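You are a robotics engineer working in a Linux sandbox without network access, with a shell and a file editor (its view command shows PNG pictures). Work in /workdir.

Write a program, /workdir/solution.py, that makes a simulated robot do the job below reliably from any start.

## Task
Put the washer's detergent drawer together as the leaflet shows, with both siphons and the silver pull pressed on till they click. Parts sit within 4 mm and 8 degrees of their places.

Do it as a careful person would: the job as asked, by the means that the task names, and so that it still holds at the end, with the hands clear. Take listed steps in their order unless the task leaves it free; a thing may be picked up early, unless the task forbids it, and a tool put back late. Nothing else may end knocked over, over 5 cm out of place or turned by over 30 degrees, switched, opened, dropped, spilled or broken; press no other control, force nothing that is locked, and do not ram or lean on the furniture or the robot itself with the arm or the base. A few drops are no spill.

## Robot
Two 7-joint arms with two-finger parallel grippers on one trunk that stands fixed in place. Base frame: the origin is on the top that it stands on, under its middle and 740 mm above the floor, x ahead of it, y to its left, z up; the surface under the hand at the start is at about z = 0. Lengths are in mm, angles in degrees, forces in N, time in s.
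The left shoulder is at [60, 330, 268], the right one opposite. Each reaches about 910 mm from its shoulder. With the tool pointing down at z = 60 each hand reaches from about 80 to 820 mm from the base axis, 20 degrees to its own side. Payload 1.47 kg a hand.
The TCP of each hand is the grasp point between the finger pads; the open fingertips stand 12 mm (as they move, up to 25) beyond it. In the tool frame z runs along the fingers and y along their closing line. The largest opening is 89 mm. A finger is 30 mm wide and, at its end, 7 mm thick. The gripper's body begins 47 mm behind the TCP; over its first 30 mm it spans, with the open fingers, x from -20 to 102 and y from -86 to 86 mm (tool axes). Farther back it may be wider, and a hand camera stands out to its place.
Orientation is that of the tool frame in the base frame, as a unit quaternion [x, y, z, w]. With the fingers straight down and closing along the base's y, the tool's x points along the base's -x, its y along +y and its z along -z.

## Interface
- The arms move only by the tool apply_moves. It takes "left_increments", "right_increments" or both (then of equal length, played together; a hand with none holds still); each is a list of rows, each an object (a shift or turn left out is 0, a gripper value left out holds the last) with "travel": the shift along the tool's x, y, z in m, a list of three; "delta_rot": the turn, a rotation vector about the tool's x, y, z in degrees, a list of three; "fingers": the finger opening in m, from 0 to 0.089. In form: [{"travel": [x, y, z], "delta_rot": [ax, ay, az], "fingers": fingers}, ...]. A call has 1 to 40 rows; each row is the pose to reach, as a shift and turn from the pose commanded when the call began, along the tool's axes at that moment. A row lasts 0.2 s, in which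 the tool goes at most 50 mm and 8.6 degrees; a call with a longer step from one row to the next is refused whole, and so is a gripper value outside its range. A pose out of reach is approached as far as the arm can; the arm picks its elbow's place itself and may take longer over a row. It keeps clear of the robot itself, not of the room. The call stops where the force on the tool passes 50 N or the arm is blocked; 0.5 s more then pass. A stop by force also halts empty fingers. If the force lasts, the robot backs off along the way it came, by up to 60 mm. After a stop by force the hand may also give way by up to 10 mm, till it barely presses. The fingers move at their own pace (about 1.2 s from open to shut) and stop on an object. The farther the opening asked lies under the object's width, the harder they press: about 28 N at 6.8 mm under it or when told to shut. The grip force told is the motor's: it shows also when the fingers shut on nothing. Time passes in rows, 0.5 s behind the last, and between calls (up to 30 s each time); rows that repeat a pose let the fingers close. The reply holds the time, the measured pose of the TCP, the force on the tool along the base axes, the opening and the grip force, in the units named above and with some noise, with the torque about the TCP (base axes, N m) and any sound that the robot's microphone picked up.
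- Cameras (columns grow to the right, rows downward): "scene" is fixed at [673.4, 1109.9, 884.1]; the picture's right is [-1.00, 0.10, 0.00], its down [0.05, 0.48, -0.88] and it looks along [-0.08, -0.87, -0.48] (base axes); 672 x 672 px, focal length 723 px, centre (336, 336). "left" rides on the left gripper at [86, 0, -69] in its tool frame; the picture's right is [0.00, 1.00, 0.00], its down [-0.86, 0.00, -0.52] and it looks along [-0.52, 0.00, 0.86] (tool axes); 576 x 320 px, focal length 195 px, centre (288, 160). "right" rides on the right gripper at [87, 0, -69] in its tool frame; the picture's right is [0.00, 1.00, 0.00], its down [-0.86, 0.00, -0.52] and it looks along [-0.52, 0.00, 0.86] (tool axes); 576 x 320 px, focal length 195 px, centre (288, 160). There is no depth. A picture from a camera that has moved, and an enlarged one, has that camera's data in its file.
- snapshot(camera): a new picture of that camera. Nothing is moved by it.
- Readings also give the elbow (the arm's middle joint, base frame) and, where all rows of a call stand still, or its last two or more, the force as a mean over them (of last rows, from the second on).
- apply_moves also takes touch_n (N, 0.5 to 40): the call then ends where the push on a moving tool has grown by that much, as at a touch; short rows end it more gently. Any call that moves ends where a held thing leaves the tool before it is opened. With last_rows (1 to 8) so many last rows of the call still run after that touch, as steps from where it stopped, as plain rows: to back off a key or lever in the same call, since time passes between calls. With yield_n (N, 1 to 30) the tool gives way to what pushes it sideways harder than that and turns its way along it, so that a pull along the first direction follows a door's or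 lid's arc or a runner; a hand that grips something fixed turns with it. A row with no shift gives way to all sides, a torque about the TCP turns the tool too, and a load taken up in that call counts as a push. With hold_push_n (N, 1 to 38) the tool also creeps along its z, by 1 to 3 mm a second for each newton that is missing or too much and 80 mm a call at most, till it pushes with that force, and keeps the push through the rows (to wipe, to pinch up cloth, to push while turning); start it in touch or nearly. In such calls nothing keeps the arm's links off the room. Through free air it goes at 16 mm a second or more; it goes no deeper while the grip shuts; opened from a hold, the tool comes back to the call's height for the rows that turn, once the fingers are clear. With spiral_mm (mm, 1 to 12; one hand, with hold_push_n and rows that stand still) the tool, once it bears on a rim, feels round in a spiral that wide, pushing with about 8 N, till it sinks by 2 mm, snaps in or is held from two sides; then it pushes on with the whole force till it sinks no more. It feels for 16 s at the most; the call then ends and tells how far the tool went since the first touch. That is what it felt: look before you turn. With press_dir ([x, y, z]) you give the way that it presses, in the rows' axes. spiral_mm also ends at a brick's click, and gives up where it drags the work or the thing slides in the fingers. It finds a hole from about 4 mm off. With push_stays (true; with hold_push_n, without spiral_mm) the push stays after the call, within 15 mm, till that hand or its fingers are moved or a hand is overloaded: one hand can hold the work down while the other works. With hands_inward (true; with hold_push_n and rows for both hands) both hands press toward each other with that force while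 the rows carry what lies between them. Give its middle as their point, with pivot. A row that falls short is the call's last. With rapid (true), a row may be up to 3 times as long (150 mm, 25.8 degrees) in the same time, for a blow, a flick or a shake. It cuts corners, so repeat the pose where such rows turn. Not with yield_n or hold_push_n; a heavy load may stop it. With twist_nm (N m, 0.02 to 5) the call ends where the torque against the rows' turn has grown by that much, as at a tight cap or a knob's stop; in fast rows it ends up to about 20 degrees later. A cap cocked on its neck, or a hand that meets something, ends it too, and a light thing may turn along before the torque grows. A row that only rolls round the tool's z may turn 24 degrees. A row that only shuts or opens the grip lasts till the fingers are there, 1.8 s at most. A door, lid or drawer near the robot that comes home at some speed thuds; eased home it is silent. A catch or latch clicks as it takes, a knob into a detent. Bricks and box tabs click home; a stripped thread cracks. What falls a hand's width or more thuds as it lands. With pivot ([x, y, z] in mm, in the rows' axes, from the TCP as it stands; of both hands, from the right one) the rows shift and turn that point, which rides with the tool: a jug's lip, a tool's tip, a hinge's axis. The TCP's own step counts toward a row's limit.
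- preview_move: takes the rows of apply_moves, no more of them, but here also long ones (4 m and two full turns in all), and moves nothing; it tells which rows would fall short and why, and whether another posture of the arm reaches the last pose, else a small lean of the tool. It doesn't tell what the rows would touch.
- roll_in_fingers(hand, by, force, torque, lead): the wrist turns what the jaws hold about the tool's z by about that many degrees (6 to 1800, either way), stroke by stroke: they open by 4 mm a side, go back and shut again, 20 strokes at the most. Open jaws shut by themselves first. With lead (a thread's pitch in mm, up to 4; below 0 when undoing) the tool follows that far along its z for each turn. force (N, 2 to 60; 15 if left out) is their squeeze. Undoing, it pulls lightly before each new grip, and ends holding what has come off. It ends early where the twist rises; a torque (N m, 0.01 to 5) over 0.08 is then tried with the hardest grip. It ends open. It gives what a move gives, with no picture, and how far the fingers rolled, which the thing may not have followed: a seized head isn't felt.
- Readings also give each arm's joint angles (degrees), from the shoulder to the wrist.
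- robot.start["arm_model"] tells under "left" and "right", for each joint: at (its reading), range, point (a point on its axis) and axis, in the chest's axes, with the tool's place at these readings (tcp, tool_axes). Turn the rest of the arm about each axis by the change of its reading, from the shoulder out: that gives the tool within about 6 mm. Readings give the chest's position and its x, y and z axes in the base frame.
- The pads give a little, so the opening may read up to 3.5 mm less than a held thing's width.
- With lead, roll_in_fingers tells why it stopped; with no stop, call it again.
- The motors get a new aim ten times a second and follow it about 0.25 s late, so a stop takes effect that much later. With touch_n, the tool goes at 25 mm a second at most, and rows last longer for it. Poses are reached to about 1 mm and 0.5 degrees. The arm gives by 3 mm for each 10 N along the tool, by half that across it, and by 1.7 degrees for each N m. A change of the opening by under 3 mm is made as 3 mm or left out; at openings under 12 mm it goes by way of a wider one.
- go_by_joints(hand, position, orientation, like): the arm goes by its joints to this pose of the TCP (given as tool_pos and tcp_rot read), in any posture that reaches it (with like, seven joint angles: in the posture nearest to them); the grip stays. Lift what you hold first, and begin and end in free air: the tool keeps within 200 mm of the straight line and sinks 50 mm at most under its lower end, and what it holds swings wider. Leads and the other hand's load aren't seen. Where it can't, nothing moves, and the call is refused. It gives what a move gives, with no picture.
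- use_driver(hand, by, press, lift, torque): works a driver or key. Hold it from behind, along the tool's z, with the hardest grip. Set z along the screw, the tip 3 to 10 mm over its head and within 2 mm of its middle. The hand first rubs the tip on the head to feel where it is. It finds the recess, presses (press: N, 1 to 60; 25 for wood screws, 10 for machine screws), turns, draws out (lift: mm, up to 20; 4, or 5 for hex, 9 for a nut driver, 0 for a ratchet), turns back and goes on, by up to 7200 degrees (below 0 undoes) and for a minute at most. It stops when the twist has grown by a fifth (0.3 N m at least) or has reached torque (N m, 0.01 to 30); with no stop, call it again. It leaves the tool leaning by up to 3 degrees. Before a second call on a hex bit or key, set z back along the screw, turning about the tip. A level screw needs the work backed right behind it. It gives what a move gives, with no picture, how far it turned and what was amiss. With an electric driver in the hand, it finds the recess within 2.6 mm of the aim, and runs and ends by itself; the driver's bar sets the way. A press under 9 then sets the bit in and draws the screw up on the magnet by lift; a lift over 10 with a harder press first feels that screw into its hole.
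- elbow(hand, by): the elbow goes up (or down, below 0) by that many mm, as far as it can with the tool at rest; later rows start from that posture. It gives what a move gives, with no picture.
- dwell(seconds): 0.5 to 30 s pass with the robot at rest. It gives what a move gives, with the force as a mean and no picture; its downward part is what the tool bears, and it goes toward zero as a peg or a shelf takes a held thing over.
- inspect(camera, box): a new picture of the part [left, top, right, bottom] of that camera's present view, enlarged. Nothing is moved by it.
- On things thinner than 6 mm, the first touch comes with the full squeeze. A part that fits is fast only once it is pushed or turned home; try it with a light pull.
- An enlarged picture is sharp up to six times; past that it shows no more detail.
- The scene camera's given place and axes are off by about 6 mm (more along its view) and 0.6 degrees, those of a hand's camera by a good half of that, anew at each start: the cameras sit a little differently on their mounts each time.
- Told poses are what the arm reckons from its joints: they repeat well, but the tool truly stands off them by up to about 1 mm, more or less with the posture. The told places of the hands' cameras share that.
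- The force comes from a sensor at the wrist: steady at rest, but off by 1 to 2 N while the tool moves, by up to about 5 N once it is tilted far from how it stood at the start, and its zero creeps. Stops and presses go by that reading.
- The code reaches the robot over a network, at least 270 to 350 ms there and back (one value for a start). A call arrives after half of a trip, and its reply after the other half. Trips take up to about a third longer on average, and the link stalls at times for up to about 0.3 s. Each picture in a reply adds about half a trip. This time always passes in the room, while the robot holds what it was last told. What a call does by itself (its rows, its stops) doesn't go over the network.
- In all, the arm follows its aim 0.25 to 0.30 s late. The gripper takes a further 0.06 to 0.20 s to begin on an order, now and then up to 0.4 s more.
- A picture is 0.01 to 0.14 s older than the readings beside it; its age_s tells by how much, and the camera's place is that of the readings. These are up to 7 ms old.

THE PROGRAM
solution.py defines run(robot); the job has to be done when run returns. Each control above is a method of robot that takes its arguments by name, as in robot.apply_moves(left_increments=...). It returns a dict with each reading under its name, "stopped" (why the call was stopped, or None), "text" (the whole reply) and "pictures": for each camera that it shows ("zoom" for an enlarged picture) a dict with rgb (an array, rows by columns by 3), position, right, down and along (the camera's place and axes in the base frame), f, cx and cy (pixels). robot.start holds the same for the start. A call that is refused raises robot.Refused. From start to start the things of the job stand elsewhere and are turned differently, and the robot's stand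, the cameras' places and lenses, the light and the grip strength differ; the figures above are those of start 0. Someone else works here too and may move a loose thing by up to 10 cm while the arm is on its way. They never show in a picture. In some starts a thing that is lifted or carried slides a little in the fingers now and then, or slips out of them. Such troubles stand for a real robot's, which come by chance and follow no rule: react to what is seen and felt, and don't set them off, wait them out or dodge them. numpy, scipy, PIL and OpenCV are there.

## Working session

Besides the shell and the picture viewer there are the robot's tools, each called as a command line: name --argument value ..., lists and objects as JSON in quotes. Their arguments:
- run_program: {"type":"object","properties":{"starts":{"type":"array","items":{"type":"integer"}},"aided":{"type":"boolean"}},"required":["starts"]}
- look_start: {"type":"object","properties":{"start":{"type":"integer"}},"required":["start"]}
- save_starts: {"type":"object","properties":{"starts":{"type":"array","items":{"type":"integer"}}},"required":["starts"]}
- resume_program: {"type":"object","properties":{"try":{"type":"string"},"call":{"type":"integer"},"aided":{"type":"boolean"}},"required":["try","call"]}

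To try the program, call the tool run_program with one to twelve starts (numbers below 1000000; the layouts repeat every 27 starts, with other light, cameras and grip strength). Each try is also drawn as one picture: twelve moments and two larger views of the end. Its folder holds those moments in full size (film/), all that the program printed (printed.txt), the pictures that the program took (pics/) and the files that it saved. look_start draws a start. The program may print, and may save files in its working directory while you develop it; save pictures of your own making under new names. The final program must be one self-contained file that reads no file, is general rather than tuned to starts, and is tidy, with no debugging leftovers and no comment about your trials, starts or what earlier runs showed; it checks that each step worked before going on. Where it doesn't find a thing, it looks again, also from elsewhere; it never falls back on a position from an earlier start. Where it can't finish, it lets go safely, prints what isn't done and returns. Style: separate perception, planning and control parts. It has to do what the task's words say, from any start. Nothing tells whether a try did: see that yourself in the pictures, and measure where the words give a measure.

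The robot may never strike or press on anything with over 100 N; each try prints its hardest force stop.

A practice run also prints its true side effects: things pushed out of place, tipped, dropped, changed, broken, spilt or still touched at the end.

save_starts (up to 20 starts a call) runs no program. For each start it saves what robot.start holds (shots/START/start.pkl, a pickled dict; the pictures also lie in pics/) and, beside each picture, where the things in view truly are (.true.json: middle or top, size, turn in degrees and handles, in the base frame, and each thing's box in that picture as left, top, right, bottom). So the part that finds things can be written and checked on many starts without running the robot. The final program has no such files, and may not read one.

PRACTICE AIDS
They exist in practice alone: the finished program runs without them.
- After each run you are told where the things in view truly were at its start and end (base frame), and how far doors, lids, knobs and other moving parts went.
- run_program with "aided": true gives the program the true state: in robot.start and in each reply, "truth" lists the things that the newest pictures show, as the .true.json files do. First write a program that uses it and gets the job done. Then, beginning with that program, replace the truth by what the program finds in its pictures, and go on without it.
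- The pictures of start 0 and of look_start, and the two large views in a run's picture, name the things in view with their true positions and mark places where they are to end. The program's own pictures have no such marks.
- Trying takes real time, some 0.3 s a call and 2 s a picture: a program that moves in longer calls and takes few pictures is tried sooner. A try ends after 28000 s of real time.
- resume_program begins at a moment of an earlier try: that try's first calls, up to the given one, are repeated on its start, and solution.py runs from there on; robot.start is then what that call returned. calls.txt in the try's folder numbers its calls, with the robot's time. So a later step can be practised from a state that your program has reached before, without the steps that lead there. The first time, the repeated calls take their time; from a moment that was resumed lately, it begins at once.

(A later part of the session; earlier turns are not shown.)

```bash
cd /workdir && cat src/look.py src/scene.py
```

```text
class Lookout:
    """Takes the cameras where they show the things, and keeps the scene up to date."""

    def __init__(self, arms, scene):
        self.arms, self.scene = arms, scene

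    def overview(self, aside=0):
        """Pictures of the whole table from high above."""
        views = []
        for hand, side in zip(self.arms.hands, (1, -1)):
            reach = self.arms.reach(hand)
            for x, y, z, pitch in ((430, 150, 480, -12), (620, 130, 450, -15), (630, 380, 440, -30)):
                camera = pose((x - aside, side * (y + aside), z), tool_down(180, pitch) @ CAMERA[:3, :3])
                tool = camera @ inverse(CAMERA)
                if self._go_to_any(reach, [(tool, reach.posture(tool)[0])]):
                    views.append(hand.picture())
        return views

    def _go_to_any(self, reach, stations):
        """Takes the hand to the first of the stations that it gets to."""
        for tool, posture in itertools.islice(stations, 3):
            if posture is not None and reach.route(tool, posture, reach.hand.skin(NARROW)):
                self.arms.go(reach, tool, posture, NARROW)
                return True
        return False

    def circle(self, hand, thing, distance, count, variety=-0.1):
        """Takes a hand round a thing, and counts off each place from which its camera shows it."""
        reach, others, earlier = self.arms.reach(hand), self.scene.known(thing), []
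        top = apply(thing.pose, thing.shape.skin)
        top = top[top[:, 2] >= np.median(top[:, 2])][::max(1, len(top) // 60)]

        def hiding(eye):
            hidden = [t.shape.pierced(apply(inverse(t.pose), eye), apply(inverse(t.pose), top + 2 * Z)) for t in others]
            return np.any(hidden, axis=0).mean() > 0.35

        for _ in range(count):
            stations = plan_view(reach, thing.middle, distance, earlier, hand.skin(NARROW), hiding, variety)
            if self._go_to_any(reach, stations):
                earlier.append(hand.tool @ CAMERA)
                yield len(earlier)

    def around(self, thing, distance, count=3):
        """Wide pictures of a thing from several sides."""
        hand = self.arms.nearest(thing.middle)
        return [hand.picture() for _ in self.circle(hand, thing, distance, count)]

    def find(self, thing, views, centre=TABLE_MIDDLE, radius=550, enough=0.3):
        """Searches pictures for a thing and notes it if they bear it out well enough."""
        floors = (4, 40) if isinstance(thing, Part) and radius < 200 else (4,) if isinstance(thing, Part) else (0,)
        hints = [] if thing.pose is None else [thing.pose]
        at, share = search(thing, views, centre, radius, self.scene.known(thing), floors, hints) if views else (None, 0)
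        log("find", thing.name, radius, share, [round(r[0], 2) for r in DEBUG[:4]], truth(thing, at))  # dev
        if share > enough:
            self.scene.put(thing, at)
        return share

    def calibrate(self, hand):
        """Learns from the shell how the hand's camera sits and what white looks like in it."""
        shell = self.scene.shell
        for distance in (260, 290, 240):
            wide, close = [], []
            for _ in self.circle(hand, shell, distance, 4, 0.3):
                wide.append(hand.picture())
                if np.linalg.norm(wide[-1].camera[:3, 3] - shell.middle) > 300:
                    close.append(hand.picture(shell.middle, shell.shape.radius))
            reaches = 6, 6, 4, 4, 2.5, 2.5, 1.5, 1, 0.7, 0.5, 0.4
            at = fit(shell.shape, shell.pose, wide + close, FLAT, reaches, hands=[hand])
            shares = [support(shell.shape, at, [view])[0] for view in wide]
            log("calibrate", hand.name, shares, twist_between(np.eye(4), hand.mount), truth(shell, at))  # dev
            if len(wide) > 2 and min(shares) > 0.32 and np.mean(shares) > 0.4:
                self.scene.put(shell, at)
                whites = [view.chroma()[view.silhouette(shell.shape.solids, at, 0) & view.clear] for view in wide]
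                hand.white = np.median(np.vstack(whites), axis=0)
                return wide
            hand.mount = np.eye(4)
            self.find(shell, self.around(shell, 330, 2), shell.middle, 200)
        raise Setback(f"the {hand.name} camera doesn't show the shell well")

    def survey(self):
        """Finds everything on the table."""
        scene, overview = self.scene, []
        large = *scene.boards, scene.shell, scene.leaflet
        for aside in (0, 70):
            overview += self.overview(aside)
            if min([self.find(thing, overview, enough=0.15) for thing in large]) > 0.3:
                break
        for thing in large:
            if thing.pose is None:
                raise Setback(f"the {thing.name} isn't to be seen")
        for hand in self.arms.hands:
            self.arms.choose_home(hand)
        views = []
        for hand in reversed(self.arms.hands):
            views += self.calibrate(hand)
            for board in scene.boards:
                if hand is self.arms.nearest(board.middle):
                    views += self.around(board, 270)
        self._tell_boards_apart(views)
        self.find(scene.leaflet, overview, scene.leaflet.middle, 30)
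        self.recheck(views, (*scene.boards, scene.leaflet))
        plainest_first = sorted(scene.parts, key=lambda part: (part.colour in COLOURLESS, part.colour != "white"))
        doubtful = [part for part in plainest_first if self.find(part, views, part.board.middle, 240) < 0.5
                    and self.find(part, views, *self.workplace()) < 0.55]
        for part in doubtful:
            self.locate(part)

    def workplace(self):
        """The places around which a part is most likely to lie, and how far around them."""
        return [thing.middle for thing in (*self.scene.boards, self.scene.shell)], 280

    def _tell_boards_apart(self, views):
        boards, others = self.scene.boards, self.scene.known(*self.scene.boards)
        places = [board.middle for board in boards]
        ways = [[search(board, views, place, 40, others, (0,)) for board, place in zip(boards, order)]
                for order in (places, places[::-1])]
        log("boards", [[share for _, share in way] for way in ways])  # dev
        for board, (at, _) in zip(boards, max(ways, key=lambda way: sum(share for _, share in way))):
            board.pose = at

    def locate(self, thing, looker=None):
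        """Looks closely at a thing; where it isn't, looks around that place and then farther and farther."""
        scene, loose, last, wide = self.scene, isinstance(thing, Part), thing.pose, []
        for attempt in range(4):
            if attempt == 1 and wide:
                self.find(thing, wide + self.around(thing, 280, 2), thing.middle, 170)
            elif attempt or last is None:
                places = *scene.boards, scene.shell
                views = [view for place in places for view in self.around(place, 220 + 40 * attempt)]
                if loose and attempt < 3:
                    self.find(thing, views, *self.workplace())
                else:
                    self.find(thing, views + (self.overview() if attempt > 2 else []))
            if thing.pose is not None:
                hand = looker if looker and not attempt else self.arms.nearest(thing.middle)
                if self.examine(hand, thing, attempt):
                    return [hand.picture(), hand.other.picture()]
                scene.put(thing, last)
                wide = [hand.picture()]
        raise Setback(f"the {thing.name} isn't to be seen")

    def examine(self, hand, thing, failures):
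        """Whether enlarged pictures from several sides show a thing near where it is thought to be."""
        stations = self.circle(hand, thing, max(190, 2.2 * thing.shape.radius), 6)
        close = [hand.picture(thing.middle, thing.shape.radius + 24) for _ in itertools.islice(stations, 3)]
        if not isinstance(thing, Part):
            return self.find(thing, close, thing.middle, 130) > 0.42
        if self.find(thing, close, thing.middle, 38) < (0.6 if failures == 0 or thing.colour == "dark" else 0.52):
            return False
        while thing.mark and (thing.tried or thing.mark == "hooks" or thing.pose[2, 2] < 0.9):
            thing.pose, sure = right_way_round(thing, thing.pose, close, self.scene.known(thing))
            if sure or not next(stations, None):
                break
            close.append(hand.picture(thing.middle, thing.shape.radius + 8))
        return True

    def recheck(self, views, things):
        """Follows those of the things that the pictures no longer show in their places."""
        for thing in things:
            share, count = support(thing.shape, thing.pose, views, self.scene.known(thing), 1.5)
            log("recheck" if count <= 40 or share >= 0.33 else "MOVED", thing.name, share, count, truth(thing, thing.pose))  # dev
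            if count > 40 and share < 0.33:
                if isinstance(thing, Part):
                    self.find(thing, views, thing.middle, 130, 0.55)
                else:
                    self.locate(thing)

    def glance(self, hand, part, play):
        """A part's pose as one picture from where the hand is corrects it, or None if it isn't there."""
        view = hand.picture(part.middle, part.shape.radius + 10)
        at, share = refit(part.shape, part.pose, view, play, self.scene.known(part))
        log("glance", part.name, share, twist_between(part.pose, at), truth(part, at))  # dev
        return at if share > 0.42 else None

    def confirm(self, hand, part):
        """Makes sure that a part still lies under the hand that has come for it, unless it is hidden from there."""
        view, others = hand.picture(part.middle, part.shape.radius + 8), self.scene.known(part)
        log("in view", support(part.shape, part.pose, [view], others)[1])  # dev
        if support(part.shape, part.pose, [view], others)[1] > 15:
            at, share = refit(part.shape, part.pose, view, (1.2, 1.2, 0.7, 0.7, 0.7, 1), others)
            log("confirm", part.name, share, twist_between(part.pose, at), truth(part, at))  # dev
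            if share < 0.42:
                raise Setback("it is no longer there")
            part.pose = at

    def offered(self, taker, part):
        """The pose of the part that the other hand holds out."""
        view = taker.picture(part.middle, part.shape.radius + 8)
        at, share = fit_offered(part, view, taker.other.tool, self.scene.known())
        log("offered", part.name, share, twist_between(part.pose, at), truth(part, at))  # dev
        if share < 0.42:
            raise Setback("the other hand doesn't see it")
        return at

    def follow(self, hand, base, target):
        """Corrects the poses of the shell and of a base that hangs on it by one picture; tells if they are there."""
        scene, shell, view = self.scene, self.scene.shell, hand.picture(target, 105)
        at, share = refit(shell.shape, shell.pose, view, (3, 3, 0.4, 0.1, 0.1, 0.7), scene.known(shell), reach=6)
        log("follow shell", share, twist_between(shell.pose, at), truth(shell, at))  # dev
        if share > 0.28 and base is not shell:
            scene.put(shell, at)
            at, share = fit_hung(base, view, scene.known(base))
            log("follow", base.name, share, twist_between(base.pose, at), truth(base, at))  # dev
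        there = share > (0.28 if base is shell else 0.35)
        if there:
            scene.put(base, at)
        return there

    def held(self, hand):
        """Where the tool is in the frame of the part that it holds."""
        part, grip = hand.part, hand.grip
        view = hand.picture(part.middle, part.shape.radius + 4)
        hold, share = fit_held(part, view, grip.hold, grip.pinch.spot, self.scene.known())
        log("held", share, hand.width, twist_between(inverse(grip.hold) @ pose(part.shape.middle), inverse(hold) @ pose(part.shape.middle)), truth(part, hand.tool @ inverse(hold)))  # dev
        if not hand.pinches(grip.width):
            raise Setback("it is no longer in the fingers")
        if share < 0.45:
            return grip.hold
        distance, by = gap(hold, grip.hold)
        if by > 20:
            hand.bear(part, replace(grip, hold=hold, mishaps=grip.mishaps + 2))
            raise Setback("it has swung round in the fingers")
        if distance > 2 or by > 4:
            hand.bear(part, replace(grip, hold=hold))
        return hold


class Scene:
    """What is known of where the things are."""

    def __init__(self):
        self.shell, (self.leaflet, *self.boards), self.parts = drawer()

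    def known(self, *but):
        """The things that have been found and aren't in a hand."""
        things = self.leaflet, *self.boards, self.shell, *(part for part in self.parts if not part.held)
        return [thing for thing in things if thing.pose is not None and thing not in but]

    def put(self, thing, at):
        """Notes a thing's pose; what is fitted to it goes along, and so does what lies on a board that was moved."""
        moved = thing in self.boards and thing.pose is not None and gap(thing.pose, at)[0] > 15
        for part in (part for part in self.known() if part in self.parts):
            local = moved and apply(inverse(thing.pose), part.middle)
            if (part.fitted and part.base is thing) or (moved and (np.abs(local) < thing.shape.high)[:2].all()):
                self.put(part, at @ inverse(thing.pose) @ part.pose)
        thing.pose = at


def refit(shape, guess, view, play, others, axes=np.eye(3), reach=2):
    """A pose that is known to within `reach` as one more picture corrects it, and its support."""
    reaches = [r for r in (6, 6, 4, 3, 2, 2, 1.4, 1, 0.7, 0.5, 0.4) if r <= reach]
    at = fit(shape, guess, [view], play, reaches, others, axes, trust=30)
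    return at, support(shape, at, [view], others, 0.4)[0]


def fit_held(part, view, hold, spot, others):
    """How a part that was pinched at a spot sits in the fingers, and its support.

    Mostly it has just sunk a little. Where that doesn't fit it may have slid, and failing that, swung far round.
    """
    tool, guess, results = view.tool, view.tool @ inverse(hold), []
    pads, down = pose(apply(guess, spot), tool[:3, :3]), -unit(tool[2, :3] * (1, 0, 1))

    def moved(x, z, by):
        return pads @ pose((x, 0, z), turn(Y, by)) @ inverse(pads) @ guess

    def consider(start, play, doubt):
        at, share = refit(part.shape, start, view, play, others, tool[:3, :3])
        results.append((share - doubt, inverse(at) @ tool, share))

    def best():
        return max(results, key=lambda result: result[0])[1:]

    for by in (0, 3, 6, 9):
        consider(moved(by * down[0], by * down[2], 0), (1, 1, 1, 0.7, 1.2, 0.7), by / 150)
    if best()[1] < 0.55:
        for x, z, by in itertools.product((0, -4, 4, -9, 9), (0, -4, 4, 9), (0, -10, 10)):
            consider(moved(x, z, by), (3, 1, 3, 0.7, 5, 0.7), 0.12 + np.linalg.norm([x, z, by / 2]) / 200)
    if best()[1] < 0.63:
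        grid = itertools.product(range(-24, 25, 3), range(-12, 16, 3), range(-98, 99, 7))
        starts = np.array([moved(*change) for change in grid])
        for start in _peaks(Probe(part, [view], others), starts, 3, range(6), 10):
            middles = apply(start, part.shape.middle), apply(guess, part.shape.middle)
            if angle(start[:3, 2], guess[:3, 2]) > 15 or np.linalg.norm(np.subtract(*middles)) > 12:
                consider(start, (3, 1, 3, 3, 8, 4), 0.22)
    return best()


def fit_hung(part, view, others):
    """The pose of a part that hangs on the shell with some play; with its support."""
    results = []
    for shift in itertools.product((0, -2.5, 2.5), (0, -1.5, 1.5, -3, 3), (0,)):
        at, share = refit(part.shape, part.pose @ pose(shift), view, (1, 1, 0.4, 0.1, 0.1, 0.5), others)
        results.append((share - gap(at, part.pose)[0] / 25, at, share))
        if results[0][2] > 0.5:
            break
    return max(results, key=lambda result: result[0])[1:]


def fit_offered(part, view, tool, others):
    """The pose of a part that another tool holds, in whose fingers it may have slid; with its support."""
    results = []
    for slide in itertools.product((0, -4, 4, -8, 8), (0,), (0, -4, 4, -8, 8)):
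        guess = shifted(part.pose, tool[:3, :3] @ slide)
        at, share = refit(part.shape, guess, view, (2.5, 2.5, 2.5, 1.5, 1.5, 1.5), others)
        results.append((share - np.linalg.norm(slide) / 80, at, share))
    return max(results, key=lambda result: result[0])[1:]


def _in_sight(view, points, others):
    seen = view.shows(points)
    for other in others:
        seen &= ~other.shape.pierced(apply(inverse(other.pose), view.camera[:3, 3]), apply(inverse(other.pose), points))
    return seen


def _ribs(flap, at, view, others):
    """How plainly three ribs show near a flap's top."""
    heights, face = np.arange(42.5, 51.5, 0.25), 2.2 * np.sign(apply(inverse(at), view.camera[:3, 3])[1])
    points = apply(at, [(x, face, z) for z in heights for x in range(-9, 10, 3)])
    tones = _sample(view.tones, view.project(points).reshape(len(heights), -1, 2)).mean(axis=(1, 2))
    waves = (np.gradient(tones) * np.exp(2j * np.pi * heights / 3)).reshape(3, -1).sum(axis=1)
    return 12 * max((waves * np.exp(-1j * np.angle(waves.sum()))).real.min(), 0) * _in_sight(view, points, others).all()


def _rim(cup, at, view, others):
    """How much brighter than its inside the cup's rim shows, beyond what the rounded edges of its bottom do."""
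    around = turn(Z, np.arange(0, 360, 10)[:, None]) @ X
    square = around / np.abs(around).max(axis=1, keepdims=True)
    rim, inside = (apply(at, square * (29 - inset, 23.5 - inset, 0) + cup.high[2] * Z) for inset in (0, 4))
    seen = _in_sight(view, rim, others) & (unit(view.camera[:3, 3] - rim) @ at[:3, 2] > 0.3)
    rim, inside = _sample(view.tones, view.project(np.stack([rim, inside]))).mean(axis=2)
    return 5 * ((rim - inside - 0.22) * seen).mean()


def _hooks(panel, at, view, others):
    """How many more of the panel's edges the picture bears out than it would by chance."""
    share, count = support(panel, at, [view], others)
    return (share - 0.3) * count / 15


def right_way_round(part, at, views, others):
    """Of the poses that share a part's outline, the one that shows its mark best; and whether that is beyond doubt."""
    plainness, pivot, axis, spins = {"ribs": (_ribs, part.shape.middle, Y, [180]), "hooks": (_hooks, -7 * Y, Z, [180]),
                                     "rim": (_rim, part.shape.middle, X, [90, 180, 270])}[part.mark]
    guesses = [at @ pose(pivot, turn(axis, spin)) @ pose(-pivot) for spin in spins]
    ways = [at] + [fit(part.shape, guess, views, LOOSE, (1, 0.7, 0.5), others) for guess in guesses]
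    scores = np.array([sum(plainness(part.shape, way, view, others) for view in views) for way in ways])
    scores += [0.3 * way[2, 2] for way in ways]
    log("mark", part.name, scores)  # dev
    return ways[scores.argmax()], (scores > scores.max() - 1).sum() == 1
```

```bash
cd /workdir && cat src/parts.py
```

```text
# ======================================================================================================================
# The things of the job
# ======================================================================================================================
SIDES = (-1, 1)
BOARD_TOP = 8
TABLE_MIDDLE = np.array([450, 0, 0])


def _both(low, high):
    return (low, high), (-low, -high)


def _tube(outer, inner, zs, bevel):
    """The four walls of a rectangular tube, given by its outer and inner half sizes."""
    return ([Box((-outer[0], outer[0]), ys, zs, bevel) for ys in _both(inner[1], outer[1])]
            + [Box(xs, (-inner[1], inner[1]), zs, bevel) for xs in _both(inner[0], outer[0])])


def _shell():
    """Its frame: x across the lanes, y from the front wall to the posts, z up from its underside."""
    solids = _tube((85, 115), (82, 112), (0, 40), 0.3) + [Box((-82, 82), (-112, 112), (0, 4))]
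    solids += [Box((x, x + 3), (-112, 112), (3, 40)) for x in (-18, 35)]
    for y, walls in ((70, (-82, -22)), (2, (-82, -22)), (-25, (38, 78))):
        solids += [Box((x, x + 4), (y + s * 2.6, y + s * 5.6), (3, 38), 0.5) for x in walls for s in SIDES]
    solids += [Box((-15, 35), (y - 1.5, y + 1.5), (27, 40), 0.5) for y in (-102.8, -13.2)]
    solids += [Box((x, x + 4), (-101.3, -14.7), (3, 33)) for x in (-15, 31)]
    solids += [Box((-70, -30), (y - 1.5, y + 1.5), (3, 12), 0.5) for y in (-85.3, -30.7)]
    for x, y, r in ((10, 78, 5), (60, 55, 7)):
        solids += [Rod(x, y, r, (8, 35), 1.5), Rod(x, y, r + 3.5, (3, 8))]
    return Shape(solids + [Box((3, 17), (23, 27), (3, 32), 0.8)], pale=True)


def _board(half_width, rails):
    """A wooden board with rails, each given as middle, half length, half thickness and top."""
    return Shape([Box((-half_width, half_width), (-130, 130), (0, BOARD_TOP))]
                 + [Box((x - a, x + a), (y - b, y + b), (BOARD_TOP, top)) for x, y, a, b, top in rails], 6.0)


def _leaflet():
    sheet = Box((-210, 210), (0, 3), (0, 301), at=pose((0, -98, 4), turn(X, -30)))
    return Shape([sheet, Box((-210, 210), (-95, 96), (0, 2))], 8.0)


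def _siphon(radius):
    return Shape([Rod(0, 0, radius, (0, 38), 0.2), Rod(0, 0, radius + 1.8, (38, 48), 1.2)], 2.0)


def _flap(half_width):
    return Shape([Box((-half_width, half_width), (-1.9, 1.9), (0, 53.6), 0.8)], 2.5)


def _sieve():
    frame = [Box(xs, (-1.9, 1.9), (0, 53.6), 0.6) for xs in _both(24, 31)]
    frame += [Box((-25, 25), (-1.9, 1.9), zs, 0.6) for zs in ((0, 4.5), (38, 53.6))]
    return Shape(frame + [Box((-25, 25), (-0.5, 0.5), (4, 39))], 2.5)


def _catch():
    return Shape(_tube((10.6, 5.75), (7.6, 2.75), (0, 36), 0.3) + [Box((-13, 13), (-8, 8), (36, 48), 1.4)], 2.0)


def _cup():
    return Shape(_tube((30.5, 25), (27.5, 22), (4, 48), (1, 1, 4.3)) + [Box((-30.5, 30.5), (-25, 25), (0, 9), 4.3)])


def _cover():
    return Shape([Box((-24.3, 24.3), (-42.5, 42.5), (0, 4)), Box((-3, 3), (-16, 16), (4, 22), 1.0)], 2.5)


def _panel():
    """Its back face lies in y = 0, with the hooks behind it."""
    solids = [Box((-95, 95), (-14, 0), (0, 58), 1.0)]
    solids += [Box(xs, (-14, 0), (55, 70), 1.0) for xs in _both(50.2, 95)]
    for xs in _both(61, 81):
        solids += [Box(xs, (0, 7.7), (40, 45), 0.5), Box(xs, (4.2, 7.7), (20, 41), 0.5)]
    return Shape(solids, pale=True)


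def _pull():
    """A channel that opens downward, with its lip toward -y."""
    legs = [Box((-49, 49), ys, (0, 12)) for ys in _both(7.8, 10.8)]
    return Shape(legs + [Box((-49, 49), (-10.8, 10.8), (10, 22), 1.5), Box((-40, 40), (-20.8, -9), (17, 22), 1.5)], 2.5)


@dataclass(eq=False)
class Pinch:
    """Two opposite faces to hold a part by: a spot midway between them, their normal and their distance."""
    spot: tuple
    axis: np.ndarray
    width: float
    cost: float = 0.0
    depths: tuple = (2, 4, 6)  # how far the fingertips may go past the spot


@dataclass(eq=False)
class Thing:
    name: str
    shape: Shape
    colour: str
    rests: tuple = (np.eye(3),)  # the ways that it can lie, the handiest first
    twins: int = 1  # it looks the same at so many turns about its z
    pose: np.ndarray = None

    @property
    def middle(self):
        return apply(self.pose, self.shape.middle)

    def eased(self, at):
        """The rotation of a pose, eased into the nearest way that the thing can lie."""
        spins = np.linspace(0, 360, self.twins if self.twins < 3 else 120, endpoint=False)
        ups = [at[:3, :3] @ turn(Z, spin) @ rest[2] for rest in self.rests for spin in spins]
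        up = max(ups, key=lambda v: v[2])
        return turn(unit(cross(up, Z)), angle(up, Z)) @ at[:3, :3]


@dataclass(eq=False)
class Part(Thing):
    pinches: list = field(default_factory=list)
    board: Thing = None  # on or near which it is laid out
    base: Thing = None  # what it is fitted to
    seat: tuple = (0, 0, 0)  # in the frame of its base
    lead_in: float = 0.0  # how far over its seat it begins to engage
    guided: float = 12.0  # how far over its seat it can no longer miss it
    stand_off: tuple = (0, 0, 0)  # where it passes beside its seat on the way down to there
    crown: tuple = None  # where to press it, if not on the middle of its top
    clicks: bool = False
    mark: str = None  # the detail that tells which way round it is, where its outline doesn't
    tried: list = field(default_factory=list)  # the tool poses at which it was to be taken so far
    held: bool = False
    stuck: bool = False
    clicked: bool = False
    fitted: bool = False

    def misfit(self, at=None):
        """How far it is, or would be at a pose, from its seat: aside, above, and in its turn."""
        local = inverse(self.base.pose) @ (self.pose if at is None else at)
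        x, y, z = apply(local, self.shape.middle) - self.shape.middle - self.seat
        spins = [0, 180][:self.twins] if self.twins < 3 else [yaw_of(local)]
        return np.hypot(x, y), z, min(gap(local, pose(rot=turn(Z, spin)))[1] for spin in spins)

    def seated(self):
        aside, above, by = self.misfit()
        return aside < 2.5 and abs(above) < 2.8 and by < 5

    def engaged(self, at=None):
        aside, above, by = self.misfit(at)
        return aside < 4 and -4 < above < max(self.lead_in - 2, 6) and by < 10


def drawer():
    """The shell, the things that stand around it, and the parts in the order of the leaflet."""
    up, lying, over = np.eye(3), turn(X, 90), turn(X, 180)

    def siphon(colour, radius, seat):
        pinches = [Pinch((0, 0, 42), X, 2 * radius + 3.6, 0, (3, 5, 7))]
        pinches += [Pinch((0, 0, z), X, 2 * radius, 2, (3, 5, 7)) for z in (21, 9)] + [Pinch((0, 0, 24), Z, 48, 6)]
        return Part(f"{colour} siphon", _siphon(radius), colour, (up, turn(X, 87), over), 24,
                    pinches=pinches, seat=seat, lead_in=27, guided=20, clicks=True)

    def flap(name, colour, shape, seat):
        half = shape.high[0]
        pinches = [Pinch((0, 0, 46), Y, 3.8), Pinch((0, 0, 26.8), Z, 53.6, 6, (0, 3, 6))]
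        pinches += [Pinch((s * (half - 8), 0, z), Y, 3.8, 4) for s in SIDES for z in (46, 8)]
        pinches += [Pinch((0, 0, z), X, 2 * half, cost, (0, 3, 6)) for z, cost in ((45, 5), (27, 6), (9, 7))]
        return Part(name, shape, colour, (up, lying, turn(Y, 90)), 2, pinches=pinches, seat=seat, lead_in=36,
                    mark="ribs")

    catch_pinches = [Pinch((x, 0, 42), Y, 16, abs(x) / 4) for x in (0, -8, 8)]
    catch_pinches += [Pinch((0, y, 42), X, 26, 1 + abs(y) / 2) for y in (0, -4, 4)]
    catch_pinches += [Pinch((0, 0, z), axis, width, 5) for z in (20, 8) for axis, width in ((X, 21.2), (Y, 11.5))]
    catch_pinches += [Pinch((x, 0, 24), Z, 48, 7) for x in (0, -6, 6)]
    cup_pinches = [Pinch((0, 0, z), axis, width, cost + 4 * (z < 40)) for z in (40, 12)
                   for axis, width, cost in ((Y, 50, 0), (X, 61, 1))]
    cup_pinches += [Pinch((0, s * 23.5, 41), Y, 3, 3) for s in SIDES] + [Pinch((s * 29, 0, 41), X, 3, 4) for s in SIDES]
    panel_pinches = [Pinch((x, -7, 50), Y, 14, abs(x) / 12) for x in (0, -25, 25)]
    panel_pinches += [Pinch((s * 72.6, -7, 64), X, 44.8, 7, (-4, -2, 0, 3)) for s in SIDES]
    panel_pinches += [Pinch((x, -7, 29), Z, 58, 6 + abs(x) / 12) for x in (0, -25, 25)]
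    panel_pinches += [Pinch((s * 72, -7, 35), Z, 70, 12) for s in SIDES]
    pull_pinches = [Pinch((0, -5, 19.5), Y, 31.6, 0, (6, 9, 12)), Pinch((0, -17.5, 19.5), X, 80, 12, (1, 2.5, 4))]
    for x in (0, -36, 36):
        pull_pinches += [Pinch((x, y, 11), Z, 22, cost + abs(x) / 100) for y, cost in ((-6, 1), (7, 3))]
        pull_pinches += [Pinch((x, 0, 5), Y, 21.6, 2 + abs(x) / 100)]
    parts = [
        siphon("pink", 10.8, (60, 55, 8)),
        siphon("blue", 8.8, (10, 78, 8)),
        Part("release catch", _catch(), "green", (up, turn(X, 87), turn(Y, 86), over), 2, seat=(10, 25, 4), lead_in=28,
             pinches=catch_pinches),
        flap("orange flap", "orange", _flap(21), (60, -25, 4)),
        flap("teal flap", "teal", _flap(31), (-50, 2, 4)),
        flap("dark sieve", "dark", _sieve(), (-50, 70, 4)),
        Part("slotted cover", _cover(), "yellow", (up, turn(Y, 25), turn(Y, 138)), 2, seat=(10, -58, 33),
             lead_in=7, guided=3,
             pinches=[Pinch((0, 0, 16), X, 6), Pinch((0, 0, 13), Y, 32, 4), Pinch((0, 0, 2), X, 48.6, 8),
                      *(Pinch((x, 0, 2), Y, 85, 9) for x in (0, -15, 15))]),
        Part("gel cup", _cup(), "purple", (up, lying, turn(Y, 90), over), 2, seat=(-50, -58, 4), lead_in=36,
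             pinches=cup_pinches, mark="rim"),
        Part("front panel", _panel(), "white", (up, lying, turn(X, -90)), seat=(0, -114.9, 1), lead_in=20,
             stand_off=(0, -3.5, 0), crown=(0, -7, 58), pinches=panel_pinches, mark="hooks"),
        Part("silver pull", _pull(), "silver", (up, turn(X, -90), turn(X, 55), over), seat=(0, -7, 48), lead_in=22,
             guided=6, pinches=pull_pinches, clicks=True)]
    insert_rails = [(-50, -85 + s * 4.5, 15, 2, 22) for s in SIDES] + [(50, y, 25, 3, 16) for y in (50, 100)]
    panel_rails = [(x, -75 + s * 4.5, 20, 2, 22) for x in (-50, 50) for s in SIDES]
    panel_rails += [(0, y, 50, 2.5, 22) for y in (85, 105)]
    around = [Thing("leaflet", _leaflet(), "white"), Thing("insert board", _board(100, insert_rails), "wood"),
              Thing("panel board", _board(105, panel_rails), "wood")]
    shell = Thing("shell", _shell(), "white")
    for part in parts:
        part.board = around[2 if part.colour in ("teal", "dark", "white", "silver") else 1]
        part.base = parts[-2] if part is parts[-1] else shell
    return shell, around, parts


CAMERA = pose((86, 0, -69), np.c_[Y, (-0.857, 0, -0.516), (-0.516, 0, 0.857)])
FULL_OPENING = 89.0
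NARROW = 14  # the opening at which the fingers hide least


def fingertip(width):
    """How far the fingertips stand beyond the tool point at this opening."""
    return 24.6 - 55 + np.sqrt(55 ** 2 - (width / 2 - 9.5) ** 2)


def finger_solids(width):
    half, tip, solids = width / 2, fingertip(width), []
    for x, y0, y1, z0, z1 in ((15, 0, 7, 0, 39), (7.5, 6, 12, 9, 40), (13, 2, 17, 39, 54), (13, -4, 45, 54, 82)):
        solids += [Box((-x, x), ys, (tip - z1, tip - z0)) for ys in _both(half + y0, half + y1)]
    return solids


def finger_links(width):
    """What else of the gripper shows in its own camera."""
    half, tip = width / 2, fingertip(width)
    links = [Box((-11, 11), ys, (max(tip - 70, -50), tip - 45)) for ys in _both(half - 4, half + 36)]
    return links + [Box((10, 31), (-55, 55), (-50, -45))]


@functools.cache
def gripper_shape(width):
    return Shape(finger_solids(width)[:6] + finger_links(width))


def hand_solids(width):
    """The gripper, its camera and the wrist, in the tool frame."""
    return finger_solids(width) + [
        Box((-23, 31), (-55, 55), (-150, -45)), Box((-62, -23), (-21, 21), (-129, -76)),
        Box((69, 116), (-19, 19), (-104, -60)), Box((31, 90), (-15, 15), (-128, -84)), Rod(0, 0, 48, (-260, -140))]


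@functools.cache
def hand_shape(width):
    return Shape(hand_solids(width))


@functools.cache
def hand_skin(width, tips_only=False):
    solids = hand_solids(width)[:4 if tips_only else None]
    return np.vstack([solid.skin(4.0 if k < 4 else 10.0) for k, solid in enumerate(solids)])
```

```bash
cd /workdir && cat src/room.py src/hand.py; cat t67.py t68.py rp.py
```

```text
TRAVEL_HEIGHT = 84  # over every part, wherever it may have been put


class Terrain:
    """A height map of things, which are thereby solid down to the table, and copies of it widened by margins."""
    MARGINS = (0, 1, 2, 3, 5, 8, 12, 18, 26)

    def __init__(self, things):
        extent = np.vstack([TABLE_MIDDLE] + [apply(t.pose, t.shape.skin) for t in things])[:, :2].astype(int)
        self.corner, self.size = extent.min(axis=0) - 32, np.ptp(extent, axis=0) + 64
        top = np.zeros(self.size, np.float32)
        for thing in things:
            for solid in thing.shape.solids:
                self._draw(top, solid, thing.pose)
        self.maps = {0: top}
        for inner, outer in zip(self.MARGINS, self.MARGINS[1:]):
            disc = cv2.getStructuringElement(cv2.MORPH_ELLIPSE, (2 * (outer - inner) + 1,) * 2)
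            self.maps[outer] = cv2.dilate(self.maps[inner], disc)

    def _draw(self, top, solid, at):
        cells = self._cells(apply(at, solid.skin(400.0)))
        low, high = np.maximum(np.min(cells, axis=1) - 2, 0), np.minimum(np.max(cells, axis=1) + 3, self.size)
        x, y = np.ogrid[low[0]:high[0], low[1]:high[1]]
        normals, offsets = solid.planes()
        normals = normals @ at[:3, :3].T
        above, below = np.inf, -np.inf
        for normal, offset in zip(normals, offsets + normals @ at[:3, 3]):
            room = offset - normal[0] * (x + self.corner[0]) - normal[1] * (y + self.corner[1])
            if normal[2] >= 0:
                above = np.minimum(above, room / (normal[2] + 1e-9))
            else:
                below = np.maximum(below, room / normal[2])
        patch = top[low[0]:high[0], low[1]:high[1]]
        np.maximum(patch, np.where(above > below, above, 0), out=patch)

    def _cells(self, points):
        return tuple(np.clip((points[..., k] - self.corner[k] + 0.5).astype(int), 0, self.size[k] - 1) for k in (0, 1))

    def height(self, points, margin=0):
        return self.maps[margin][self._cells(points)]

    def headroom(self, points, margin=0):
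        """The least height of the points over what lies within the margin around them."""
        return (points[..., 2] - self.height(points, margin)).min(axis=-1)

    def leeway(self, points):
        """The widest margin that the points keep sideways, or 0 if they touch something."""
        cells, kept = self._cells(points), 0
        for margin in self.MARGINS[1:6]:
            if (points[:, 2] - self.maps[margin][cells]).min() < 1.5:
                break
            kept = margin
        return kept


class Reach:
    """Where one arm can go among the things, the robot's columns and mast, and the other arm in a given posture."""
    UNDERSIDE = unit([v for v in itertools.product((-1, 0, 1), (-1, 0, 1), (-1, 0)) if any(v)])

    def __init__(self, hand, terrain, beside):
        self.hand, self.arm, self.terrain, other = hand, hand.arm, terrain, hand.other.arm
        # Till the tall leaflet has been found, the shoulder's housing is kept turned away from the table.
        self.least_turn = -180 if terrain.maps[0].max() > 200 else 20
        columns = [np.r_[arm.shoulder[:2], z] for arm in (self.arm, other) for z in (30, 110, 190, 270)]
        columns += [(-20, 0, z) for z in range(30, 700, 80)]
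        tool, balls = other.forward(beside)
        self.balls = np.vstack([columns, balls, apply(tool, [CAMERA[:3, 3], 10 * Z])])
        self.radii = np.r_[np.full(len(columns), 70), Arm.BALL_RADII, 45, 60]

    def clearance(self, postures):
        """How far the links of each posture keep from the things and from the rest of the robot."""
        balls, housing = self.arm.forward(postures)[1], self.arm.housing(postures)
        margins = Terrain.MARGINS[::-1]
        margin = np.select([self.terrain.headroom(housing, m) > 8 for m in margins], margins, -20)
        underside = Arm.BALL_RADII[:9, None, None] * self.UNDERSIDE
        underside[:2, :, 2] *= 0.75  # the upper arm is wider than it is thick
        gaps = np.linalg.norm(balls[:, :, None] - self.balls, axis=-1) - Arm.BALL_RADII[:, None] - self.radii
        gaps[:, :5, :4] = np.inf
        links = self.terrain.headroom(balls[:, :9, None] + underside, 18).min(axis=1)
        return np.min([np.maximum(2 * margin - 10, margin / 2), links, gaps.min(axis=(1, 2))], axis=0)

    def off_robot(self, points):
        return (np.linalg.norm(points[..., None, :] - self.balls, axis=-1) > self.radii + 5).all()

    def posture(self, tool, near=None):
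        """The best free posture for a tool pose, and its cost: with the elbow up, or else close to `near`."""
        spare, twist = (10, 95) if near is None else (4, max(95, abs(near[2]) + 15))
        q = self.arm.inverse(tool, spare)
        q = q[(q[:, 0] > self.least_turn) & (np.abs(q[:, 2]) < twist) & (q[:, 3] > 12) & (q[:, 3] < 160)]
        if not len(q) or not self.off_robot(apply(tool, hand_skin(FULL_OPENING)[::12])):
            return None, np.inf
        if near is None:
            balls = self.arm.forward(q)[1]
            line, elbow = unit(balls[:, 7] - self.arm.shoulder), balls[:, 2] - self.arm.shoulder
            side = unit(cross(Z, line))
            swivel = np.degrees(np.arctan2((elbow * side).sum(1), (elbow * cross(line, side)).sum(1)))
            cost = (swivel / 20) ** 2 + (q[:, 2] / 90) ** 2 + (q[:, 4] / 110) ** 2
            cost += np.abs(q - self.hand.joints).sum(axis=1) / 300
            cost += np.clip([np.abs(q[:, 6]) - 140, 35 - q[:, 3], 30 - q[:, 5]], 0, None).sum(axis=0) / 12
        else:
            cost = np.abs(q - near).max(axis=1) / 20
        best = np.argsort(cost)[:30]
        room = self.clearance(q[best])
        cramp = 3 * _ramp(room, 40, 0) + 12 * _ramp(room, 9, 0) if near is None else 0
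        cost = np.where((room >= 1) & (cost[best] < 5), cost[best] + cramp, np.inf)
        return (q[best[cost.argmin()]], cost.min()) if np.isfinite(cost.min()) else (None, np.inf)

    def sweep_clear(self, start, end, skin):
        """Whether the arm, and the points that ride with its tool, pass high and free from one posture to another."""
        path = np.linspace(start, end, int(np.abs(end - start).max() / 2) + 2)
        tools, room = self.arm.forward(path)[0], self.clearance(path)
        points = skin @ tools[:, :3, :3].transpose(0, 2, 1) + tools[:, None, :3, 3]
        return (points[..., 2].min() > TRAVEL_HEIGHT and (self.terrain.headroom(points, 26) > 22).all()
                and (room > min(5, room[0] - 2)).all() and self.off_robot(points[1:, ::8]))

    def beeline(self, start, end, skin, level):
        """Postures between two others that keep the tool on the straight way, and its skin over a level."""
        first, last = self.arm.forward(np.array([start, end]))[0][:, :3, 3]
        count, stops = int(max(np.linalg.norm(last - first) / 90, np.abs(end - start).max() / 50)) + 2, []
        for spot, near in zip(np.linspace(first, last, count)[1:-1], np.linspace(start, end, count)[1:-1]):
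            stops.append(self.posture(_lifted(pose(spot, self.arm.forward(near)[0][:3, :3]), skin, level), near)[0])
        return stops

    def route(self, goal, posture, skin, origin=None):
        """The lowest free way to a tool pose, if any: a pose to rise to, and the postures from there to above the goal.

        A load goes by the beeline where it can, so that it stays over the table and isn't flung if it slips.
        """
        here, joints = origin or (self.hand.tool, self.hand.joints)
        ways = [self.beeline] * bool(self.hand.part) + [lambda *_: [], lambda *_: [self.hand.home]]
        for way, level in itertools.product(ways, TRAVEL_HEIGHT + np.array([3, 12, 25, 50, 90, 140, 200, 260])):
            risen = _lifted(here, skin, level)
            start, strain = self.posture(risen, joints) if risen[2, 3] > here[2, 3] else (joints, 0)
            end, stretch = self.posture(_lifted(goal, skin, level), posture)
            if np.isfinite(strain + stretch):
                stops = [start, *way(start, end, skin, level), end]
                if (all(stop is not None for stop in stops)
                        and all(self.sweep_clear(*leg, skin) for leg in itertools.pairwise(stops))):
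                    return risen, stops[1:]
        return None


def _lifted(tool, skin, level):
    """The tool pose, raised as far as it takes for the points that ride with it to be over a level."""
    return shifted(tool, max(0, level - apply(tool, skin)[:, 2].min()) * Z)


def tool_down(heading, pitch=0.0):
    """The tool pointing down with its camera facing `heading`; a pitch tips the fingers the way that it faces."""
    return turn(Z, heading) @ turn(Y, 180 - pitch)


def plan_view(reach, target, distance, earlier, skin, hiding, variety):
    """A tool pose and posture that show the target from another side than the earlier camera poses did.

    With a `variety` over 0 the camera is to be turned differently as well; below 0 the wrist is spared.
    """
    here, options = reach.hand.tool @ CAMERA, []
    for heading, pitch in itertools.product(range(0, 360, 30), (-30, -15, 0, 15, 30)):
        rot = tool_down(heading, pitch) @ CAMERA[:3, :3]
        for across, down, extra in itertools.product((-0.6, 0, 0.6), (-0.35, 0), (0, 60, 140)):
            sight = rot @ unit([across, down, 1])
            if sight[2] > -0.66:
                continue
            fresh = min([np.linalg.norm(sight - unit(target - c[:3, 3]))
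                         + max(variety, 0) * np.linalg.norm(rot - c[:3, :3]) for c in earlier], default=-sight[2])
            score = min(fresh, 0.8 + 3 * max(variety, 0)) + min(variety, 0) * np.linalg.norm(rot - here[:3, :3])
            options.append((score - extra / 250 - abs(pitch) / 400, pose(target - (distance + extra) * sight, rot)))
    for _, camera in sorted(options, key=lambda option: -option[0]):
        tool = camera @ inverse(CAMERA)
        points = apply(tool, skin)
        free = points[:, 2].min() > TRAVEL_HEIGHT + 3 and reach.terrain.headroom(points, 26) > 30
        if free and not hiding(camera[:3, 3]):
            posture, cost = reach.posture(tool)
            if cost < 4:
                yield tool, posture


# ======================================================================================================================
# Control
# ======================================================================================================================
STILL, UPWARD = np.zeros(6), np.eye(6)[2]  # twists of the tool


class Setback(Exception):
    """A step didn't work out."""


class Hand:
    """One arm with its gripper and camera."""

    def __init__(self, robot, name):
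        self.robot, self.name = robot, name
        self.arm = Arm(robot.start["arm_model"][name], np.array(robot.start["chest position"]))
        self.mount, self.white = np.eye(4), np.float32([0.02, -0.07])
        self.other = self.part = self.grip = None
        self.snaps = 0
        self._note(robot.start)
        self.home = self.joints
        self.lens = View(robot.start["pictures"][name], self)

    def _note(self, reply):
        self.tool = pose(reply[f"{self.name}_tool_pos"], Rotation.from_quat(reply[f"{self.name}_tcp_rot"]).as_matrix())
        self.joints = np.array(reply[f"{self.name}_joint angles"])
        self.width = reply[f"{self.name}_width"]
        self.force = np.array(reply[f"{self.name}_wrist_force"])
        self.snaps += any(sound in str(reply.get("heard")) for sound in ("snap", "click"))
        if self.part:
            self.part.pose = self.tool @ inverse(self.grip.hold)
        return reply

    def bear(self, part, grip):
        """Notes what the fingers hold, and how."""
        self.part, self.grip = part, grip
        part.held, part.pose = True, self.tool @ inverse(grip.hold)

    def forget_load(self):
        if self.part:
            self.part.held, self.part, self.grip = False, None, None

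    def pinches(self, width):
        """Whether the shut fingers stand as far apart as something of this width keeps them."""
        return max(width - 4.5, 1.2) < self.width < width + 1.5

    def skin(self, opening=None):
        """Points on the hand and its load, in the tool frame; of empty fingers also at another opening."""
        if self.part:
            return loaded_skin(self.part, self.grip)
        return np.vstack([hand_skin(round(width)) for width in {self.width, opening or self.width}])

    def picture(self, target=None, radius=None):
        """A picture of all that the camera sees, or one enlarged to a radius around a target."""
        lens = self.lens
        if target is not None:
            target = apply(lens.tool @ inverse(self.tool), target)
            half = np.clip(radius / lens.grain(target) / lens.size[1], 1 / 12, 1 / 2) * lens.size
            middle = np.clip(lens.project(target), half, lens.size - half)
        if target is None or half[1] > 0.45 * lens.size[1]:
            reply = self.robot.snapshot(camera=self.name)
        else:
            box = np.r_[middle - half, middle + half].round().astype(int).tolist()
            reply = self.robot.inspect(camera=self.name, box=box)
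        return View(next(iter(reply["pictures"].values())), self)

    def run(self, twists, opening=None, **options):
        """Plays rows, each a shift and turn from the present pose, along the base's axes."""
        rows = []
        for twist in twists:
            travel, spin = np.reshape(twist, (2, 3)) @ self.tool[:3, :3]
            rows.append({"travel": (travel / 1000).tolist(), "delta_rot": spin.tolist()})
            if opening is not None:
                rows[-1]["fingers"] = float(np.clip(opening, 0, FULL_OPENING)) / 1000
        return self._note(self.robot.apply_moves(**{f"{self.name}_increments": rows}, **options))

    def slide(self, goal, step=20.0, **options):
        """Goes to a pose in a straight line, by rows of about this length; tells why it was stopped, if it was."""
        twist = twist_between(self.tool, goal)
        count = int(np.clip(np.ceil(max(np.linalg.norm(twist[:3]) / step, np.linalg.norm(twist[3:]) / 5)), 1, 40))
        return self.run([twist * (k + 1) / count for k in range(count)], **options)["stopped"]

    def rise(self, by, step=15.0, **options):
        return self.slide(shifted(self.tool, by * Z), step, **options)

    def settle(self, goal, spots, tolerance):
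        """Comes down on a pose till the spots that ride with the tool are right; tiny moves alone would stick."""
        for _ in range(6):
            miss = apply(goal, spots) - apply(self.tool, spots)
            if np.abs(miss * (1, 1, 0.3)).max() < tolerance:
                break
            twist = twist_between(self.tool, goal)
            if np.linalg.norm(twist[:3]) > 25 or np.linalg.norm(twist[3:]) > 6:
                reason = self.slide(shifted(goal, 8 * Z), 5, touch_n=6)
            else:
                reason = self.run([twist + height * UPWARD for height in (8, 8, 5, 2, 0)], touch_n=10)["stopped"]
            if reason:
                raise Setback(f"the approach was {reason}")
        log("settled", _, np.abs(miss).max(axis=0))  # dev

    def set_fingers(self, opening):
        self.run([STILL] * 2, opening)

    def swing(self, posture, splits=3):
        """Goes to a posture by the joints; a leg of the way that is refused is made in halves."""
        for stop in self.arm.stops(self.joints, posture):
            tool = self.arm.forward(stop)[0]
            try:
                reply = self.robot.go_by_joints(hand=self.name, position=tool[:3, 3].tolist(), like=stop.tolist(),
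                                                orientation=Rotation.from_matrix(tool[:3, :3]).as_quat().tolist())
            except self.robot.Refused as refusal:
                log("refused", refusal, self.joints, stop)  # dev
                if not splits:
                    raise Setback("the arm finds no way there") from refusal
                self.swing((self.joints + stop) / 2, splits - 1)
                self.swing(stop, splits - 1)
                continue
            if self._note(reply)["stopped"]:
                raise Setback(f"the swing was {reply['stopped']}")
            if np.abs(self.joints - stop).max() > 15: log("off posture", self.joints, stop)  # dev


class Arms:
    """Moves the hands through free air, one at a time."""

    def __init__(self, robot, scene):
        self.scene = scene
        self.hands = left, right = Hand(robot, "left"), Hand(robot, "right")
        left.other, right.other = right, left

    def loaded(self):
        return next((hand for hand in self.hands if hand.part), None)

    def nearest(self, point):
        return min(self.hands, key=lambda hand: np.linalg.norm(hand.arm.shoulder - point))

    def reach(self, hand, parked=True):
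        """Where a hand can go once the other is parked, or with the other where it is now."""
        return Reach(hand, Terrain(self.scene.known()), hand.other.home if parked else hand.other.joints)

    def reaches(self, first, part):
        """Where either hand can go for a part."""
        terrain = Terrain(self.scene.known(part))
        return [Reach(hand, terrain, hand.other.home) for hand in (first, first.other)]

    def clear_the_way(self):
        """Lifts both hands over everything and takes them to their sides, from where they overlook the table."""
        for hand in self.hands:
            hand.rise(max(0, 350 - hand.tool[2, 3]), 40, opening=NARROW)
        for hand in self.hands:
            self.choose_home(hand)
        for hand in self.hands:
            hand.swing(hand.home)

    def choose_home(self, hand):
        """Finds where to park a hand: as far out as its shoulder is free to turn."""
        reach, side, options = self.reach(hand), np.sign(hand.arm.shoulder[1]), []
        for y in range(480, 200, -40):
            tool = pose((320, side * y, 360), tool_down(-side * 115))
            posture, cost = reach.posture(tool)
            if posture is not None:
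                options.append((cost - y / 120 + 20 * (not reach.route(tool, posture, hand.skin())), posture))
        hand.home = min(options, key=lambda option: option[0], default=(0, hand.home))[1]

    def park(self, hand):
        if np.abs(hand.joints - hand.home).max() > 15:
            reach = self.reach(hand, parked=False)
            if not reach.route(hand.arm.forward(hand.home)[0], hand.home, hand.skin()):
                self.choose_home(hand)
            self._travel(reach, hand.arm.forward(hand.home)[0], hand.home, hand.skin())

    def go_over(self, reach, tool, posture, opening=None):
        """Takes a hand over the things to a pose, or to above it; empty fingers take on the opening there."""
        hand = reach.hand
        self.park(hand.other)
        self._travel(reach, tool, posture, hand.skin(opening))
        if opening is not None and not hand.part and abs(opening - hand.width) > 2:
            hand.set_fingers(opening)
        if hand.tool[2, 3] > tool[2, 3] + 110:
            hand.slide(shifted(tool, 90 * Z))

    def go(self, reach, tool, posture, opening=None):
        self.go_over(reach, tool, posture, opening)
        if reach.hand.tool[2, 3] > tool[2, 3] + 3 and reach.hand.slide(tool, 5, touch_n=6):
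            raise Setback("something is in the way")

    def go_beside(self, hand, berth):
        """Takes an empty hand to a berth in the air beside the other, which stays where it is."""
        self._travel(self.reach(hand, parked=False), berth.tool, berth.posture, hand.skin(berth.opening))
        if reason := hand.slide(berth.tool, 5, opening=berth.opening, touch_n=8):
            raise Setback(f"the approach was {reason}")

    @staticmethod
    def _travel(reach, tool, posture, skin):
        hand = reach.hand
        for _ in range(4):
            route = reach.route(tool, posture, skin)
            if route and route[0][2, 3] < hand.tool[2, 3] + 3:
                for stop in route[1]:
                    hand.swing(stop)
                return
            if reason := hand.slide(shifted(route[0], Z) if route else shifted(hand.tool, 40 * Z), 20):
                raise Setback(f"the lift was {reason}")
        raise Setback("the arm finds no way there")
exec(open('off.py').read())
import json
st=pickle.load(open('runs/032_start1019/state_105.pkl','rb'))
class R: start=st['start']
job=Job(R); sc=job.scene
for t in (sc.leaflet,*sc.boards,sc.shell,*sc.parts): t.pose,t.fitted=st['things'][t.name]
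for h in job.arms.hands: h.mount,h.white,h.home,h.tool,h.joints,h.width=st['hands'][h.name]; h.joints=h.home; h.tool=h.arm.forward(h.home)[0]
L,Rr=job.arms.hands; A=job.arms
lens=R.start['pictures']['right']; tool0=pose(R.start['right_tool_pos'],Rotation.from_quat(R.start['right_tcp_rot']).as_matrix())
def cam(p): return pose(p['position'],Rotation.from_matrix(np.array([p['right'],p['down'],p['along']]).T).as_matrix())
C=inverse(tool0)@cam(lens)
def view(i,width=14):
    f=glob.glob(f'runs/031_start1019/pics/{i:03d}_*.png')[0]; p=json.load(open(f[:-3]+'json')); p['rgb']=np.array(Image.open(f).convert('RGB'))
    h=FH('right'); h.mount,h.white=Rr.mount,Rr.white; h.tool=cam(p)@inverse(C); h.width=width
    return View(p,h)
part=sc.parts[1]
V=[view(i) for i in (156,159,162)]
part.pose,sh=search(part,V,part.middle,38,sc.known(part),(4,40)); print(sh,part.middle,part.pose[:3,2])
if __name__=='__main__':
    v=view(173,21); print(v.tool)
    t0=time.time(); rs=A.reaches(Rr,part)
    for g,b in itertools.islice(takings(rs[0],part,grips(part),per_kind=1),30): print(g.pinch.spot,g.width,round(g.cost,1),round(b.cost,1),b.tool[:3,3],b.tool[:3,2],b.tool[:3,0],b.posture)
    tr=plan_transfer(rs,part); print(time.time()-t0,tr.cost,tr.leaving,tr.grip.pinch,tr.taking.tool)
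exec(open('rp.py').read())
replay('031_start1022','033_start1022')
shell=sc.shell; p=sc.parts[5]; p.tried=[np.eye(4)]
close=[view(i) for i in (426,428,430)]
shell.pose=shifted(shell.pose,np.array([1,-3,0])); shell.pose=fit(shell.shape,shell.pose,close,FLAT,(4,2,1,0.5))
for q in sc.parts[:5]: q.pose=shell.pose@pose(q.seat); q.fitted=True
old=p.pose
for i in pics:
    if 325<i<520 and 'zoom' in pics[i]: j=json.load(open(pics[i][:-3]+'json')); v=view(i); d=v.camera[:3,:3]@unit([(288-j['cx'])/j['f'],(160-j['cy'])/j['f'],1]); print(i,(v.camera[:3,3]-d*(v.camera[2,3]-25)/d[2]).round(),end='; ')
print()
T=np.array([461,-140,41.])
def rep(tag,V,c,r,fl):
    t0=time.time(); at,sh=search(p,V,c,r,sc.known(p),fl); print(tag,fl,f'{sh:.2f}',apply(at,p.shape.middle)-T,f'tilt {angle(at[:3,2],Z):.0f}',[round(float(x[0]),2) for x in DEBUG[:4]],f'{time.time()-t0:.0f}s'); return at
if __name__=='__main__':
    at=rep('close',close,T,38,(4,40))
    print([support(p.shape,at,[v],sc.known(p)) for v in close], _off_support(apply(at,p.shape.skin),sc.known(p)))
    mont([overlay(v,[(p.shape,at)],2,mask=False) for v in close]+[overlay(view(i),[(p.shape,at)],2,mask=False) for i in (365,367,369)],'pics/m.png',2,1000)
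    W=[view(i) for i in (351,353,355,358,360,362,365,367,369)]
    pr=Probe(p,W,sc.known(p)); print('true in wide',support(p.shape,at,W,sc.known(p)),pr.scores(at[None],1.5),pr.scores(at[None],6))
    for fl in ((4,),(4,40)): rep('wide',W,[t.middle for t in (*sc.boards,shell)],280,fl)
"""replay of an unaided run's pictures, with the calibration of a dev run of the same start"""
exec(open('off.py').read())
import json
def cam(p): return pose(p['position'],Rotation.from_matrix(np.array([p['right'],p['down'],p['along']]).T).as_matrix())
def replay(run,dev,k=0):
    global job,sc,A,L,Rr,view,pics
    st=pickle.load(open(sorted(glob.glob(f'runs/{dev}/state_*.pkl'),key=lambda f:int(f.split('_')[-1][:-4]))[k],'rb')) if glob.glob(f'runs/{dev}/state_*.pkl') else None
    if st is None:
        Lg,T=pickle.load(open(f'runs/{dev}/log.pkl','rb'))
    class R: start=st['start'] if st else pickle.load(open(f'shots/{run.split("start")[1]}/start.pkl','rb'))
    job=Job(R); sc=job.scene; A=job.arms; L,Rr=A.hands
    if st:
        for t in (sc.leaflet,*sc.boards,sc.shell,*sc.parts): t.pose,t.fitted=st['things'][t.name]
        for h in A.hands: h.mount,h.white,h.home,h.tool,h.joints,h.width=st['hands'][h.name]; h.joints=h.home; h.tool=h.arm.forward(h.home)[0]
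    else:
        for t in (sc.leaflet,*sc.boards,sc.shell,*sc.parts): t.pose=Lg[-1]['poses'].get(t.name)
        for h in A.hands:
            z=[z for z in Lg if z['hand']==h.name][-1]; h.mount,h.white=z['mount'],z['white']
        for h in A.hands: A.choose_home(h)
        for h in A.hands: h.joints=h.home; h.tool=h.arm.forward(h.home)[0]
    C={n:inverse(pose(R.start[n+'_tool_pos'],Rotation.from_quat(R.start[n+'_tcp_rot']).as_matrix()))@cam(R.start['pictures'][n]) for n in ('left','right')}
    pics={int(f.split('/')[-1].split('_')[0]):f for f in sorted(glob.glob(f'runs/{run}/pics/*.png'))}
    def view(i,width=14,hand=None):
        f=pics[i]; p=json.load(open(f[:-3]+'json')); p['rgb']=np.array(Image.open(f).convert('RGB'))
        n=hand or ('left' if 'left' in f else 'right'); H=L if n=='left' else Rr
        h=FH(n); h.mount,h.white=H.mount,H.white; h.tool=cam(p)@inverse(C[n]); h.width=width
        return View(p,h)
```

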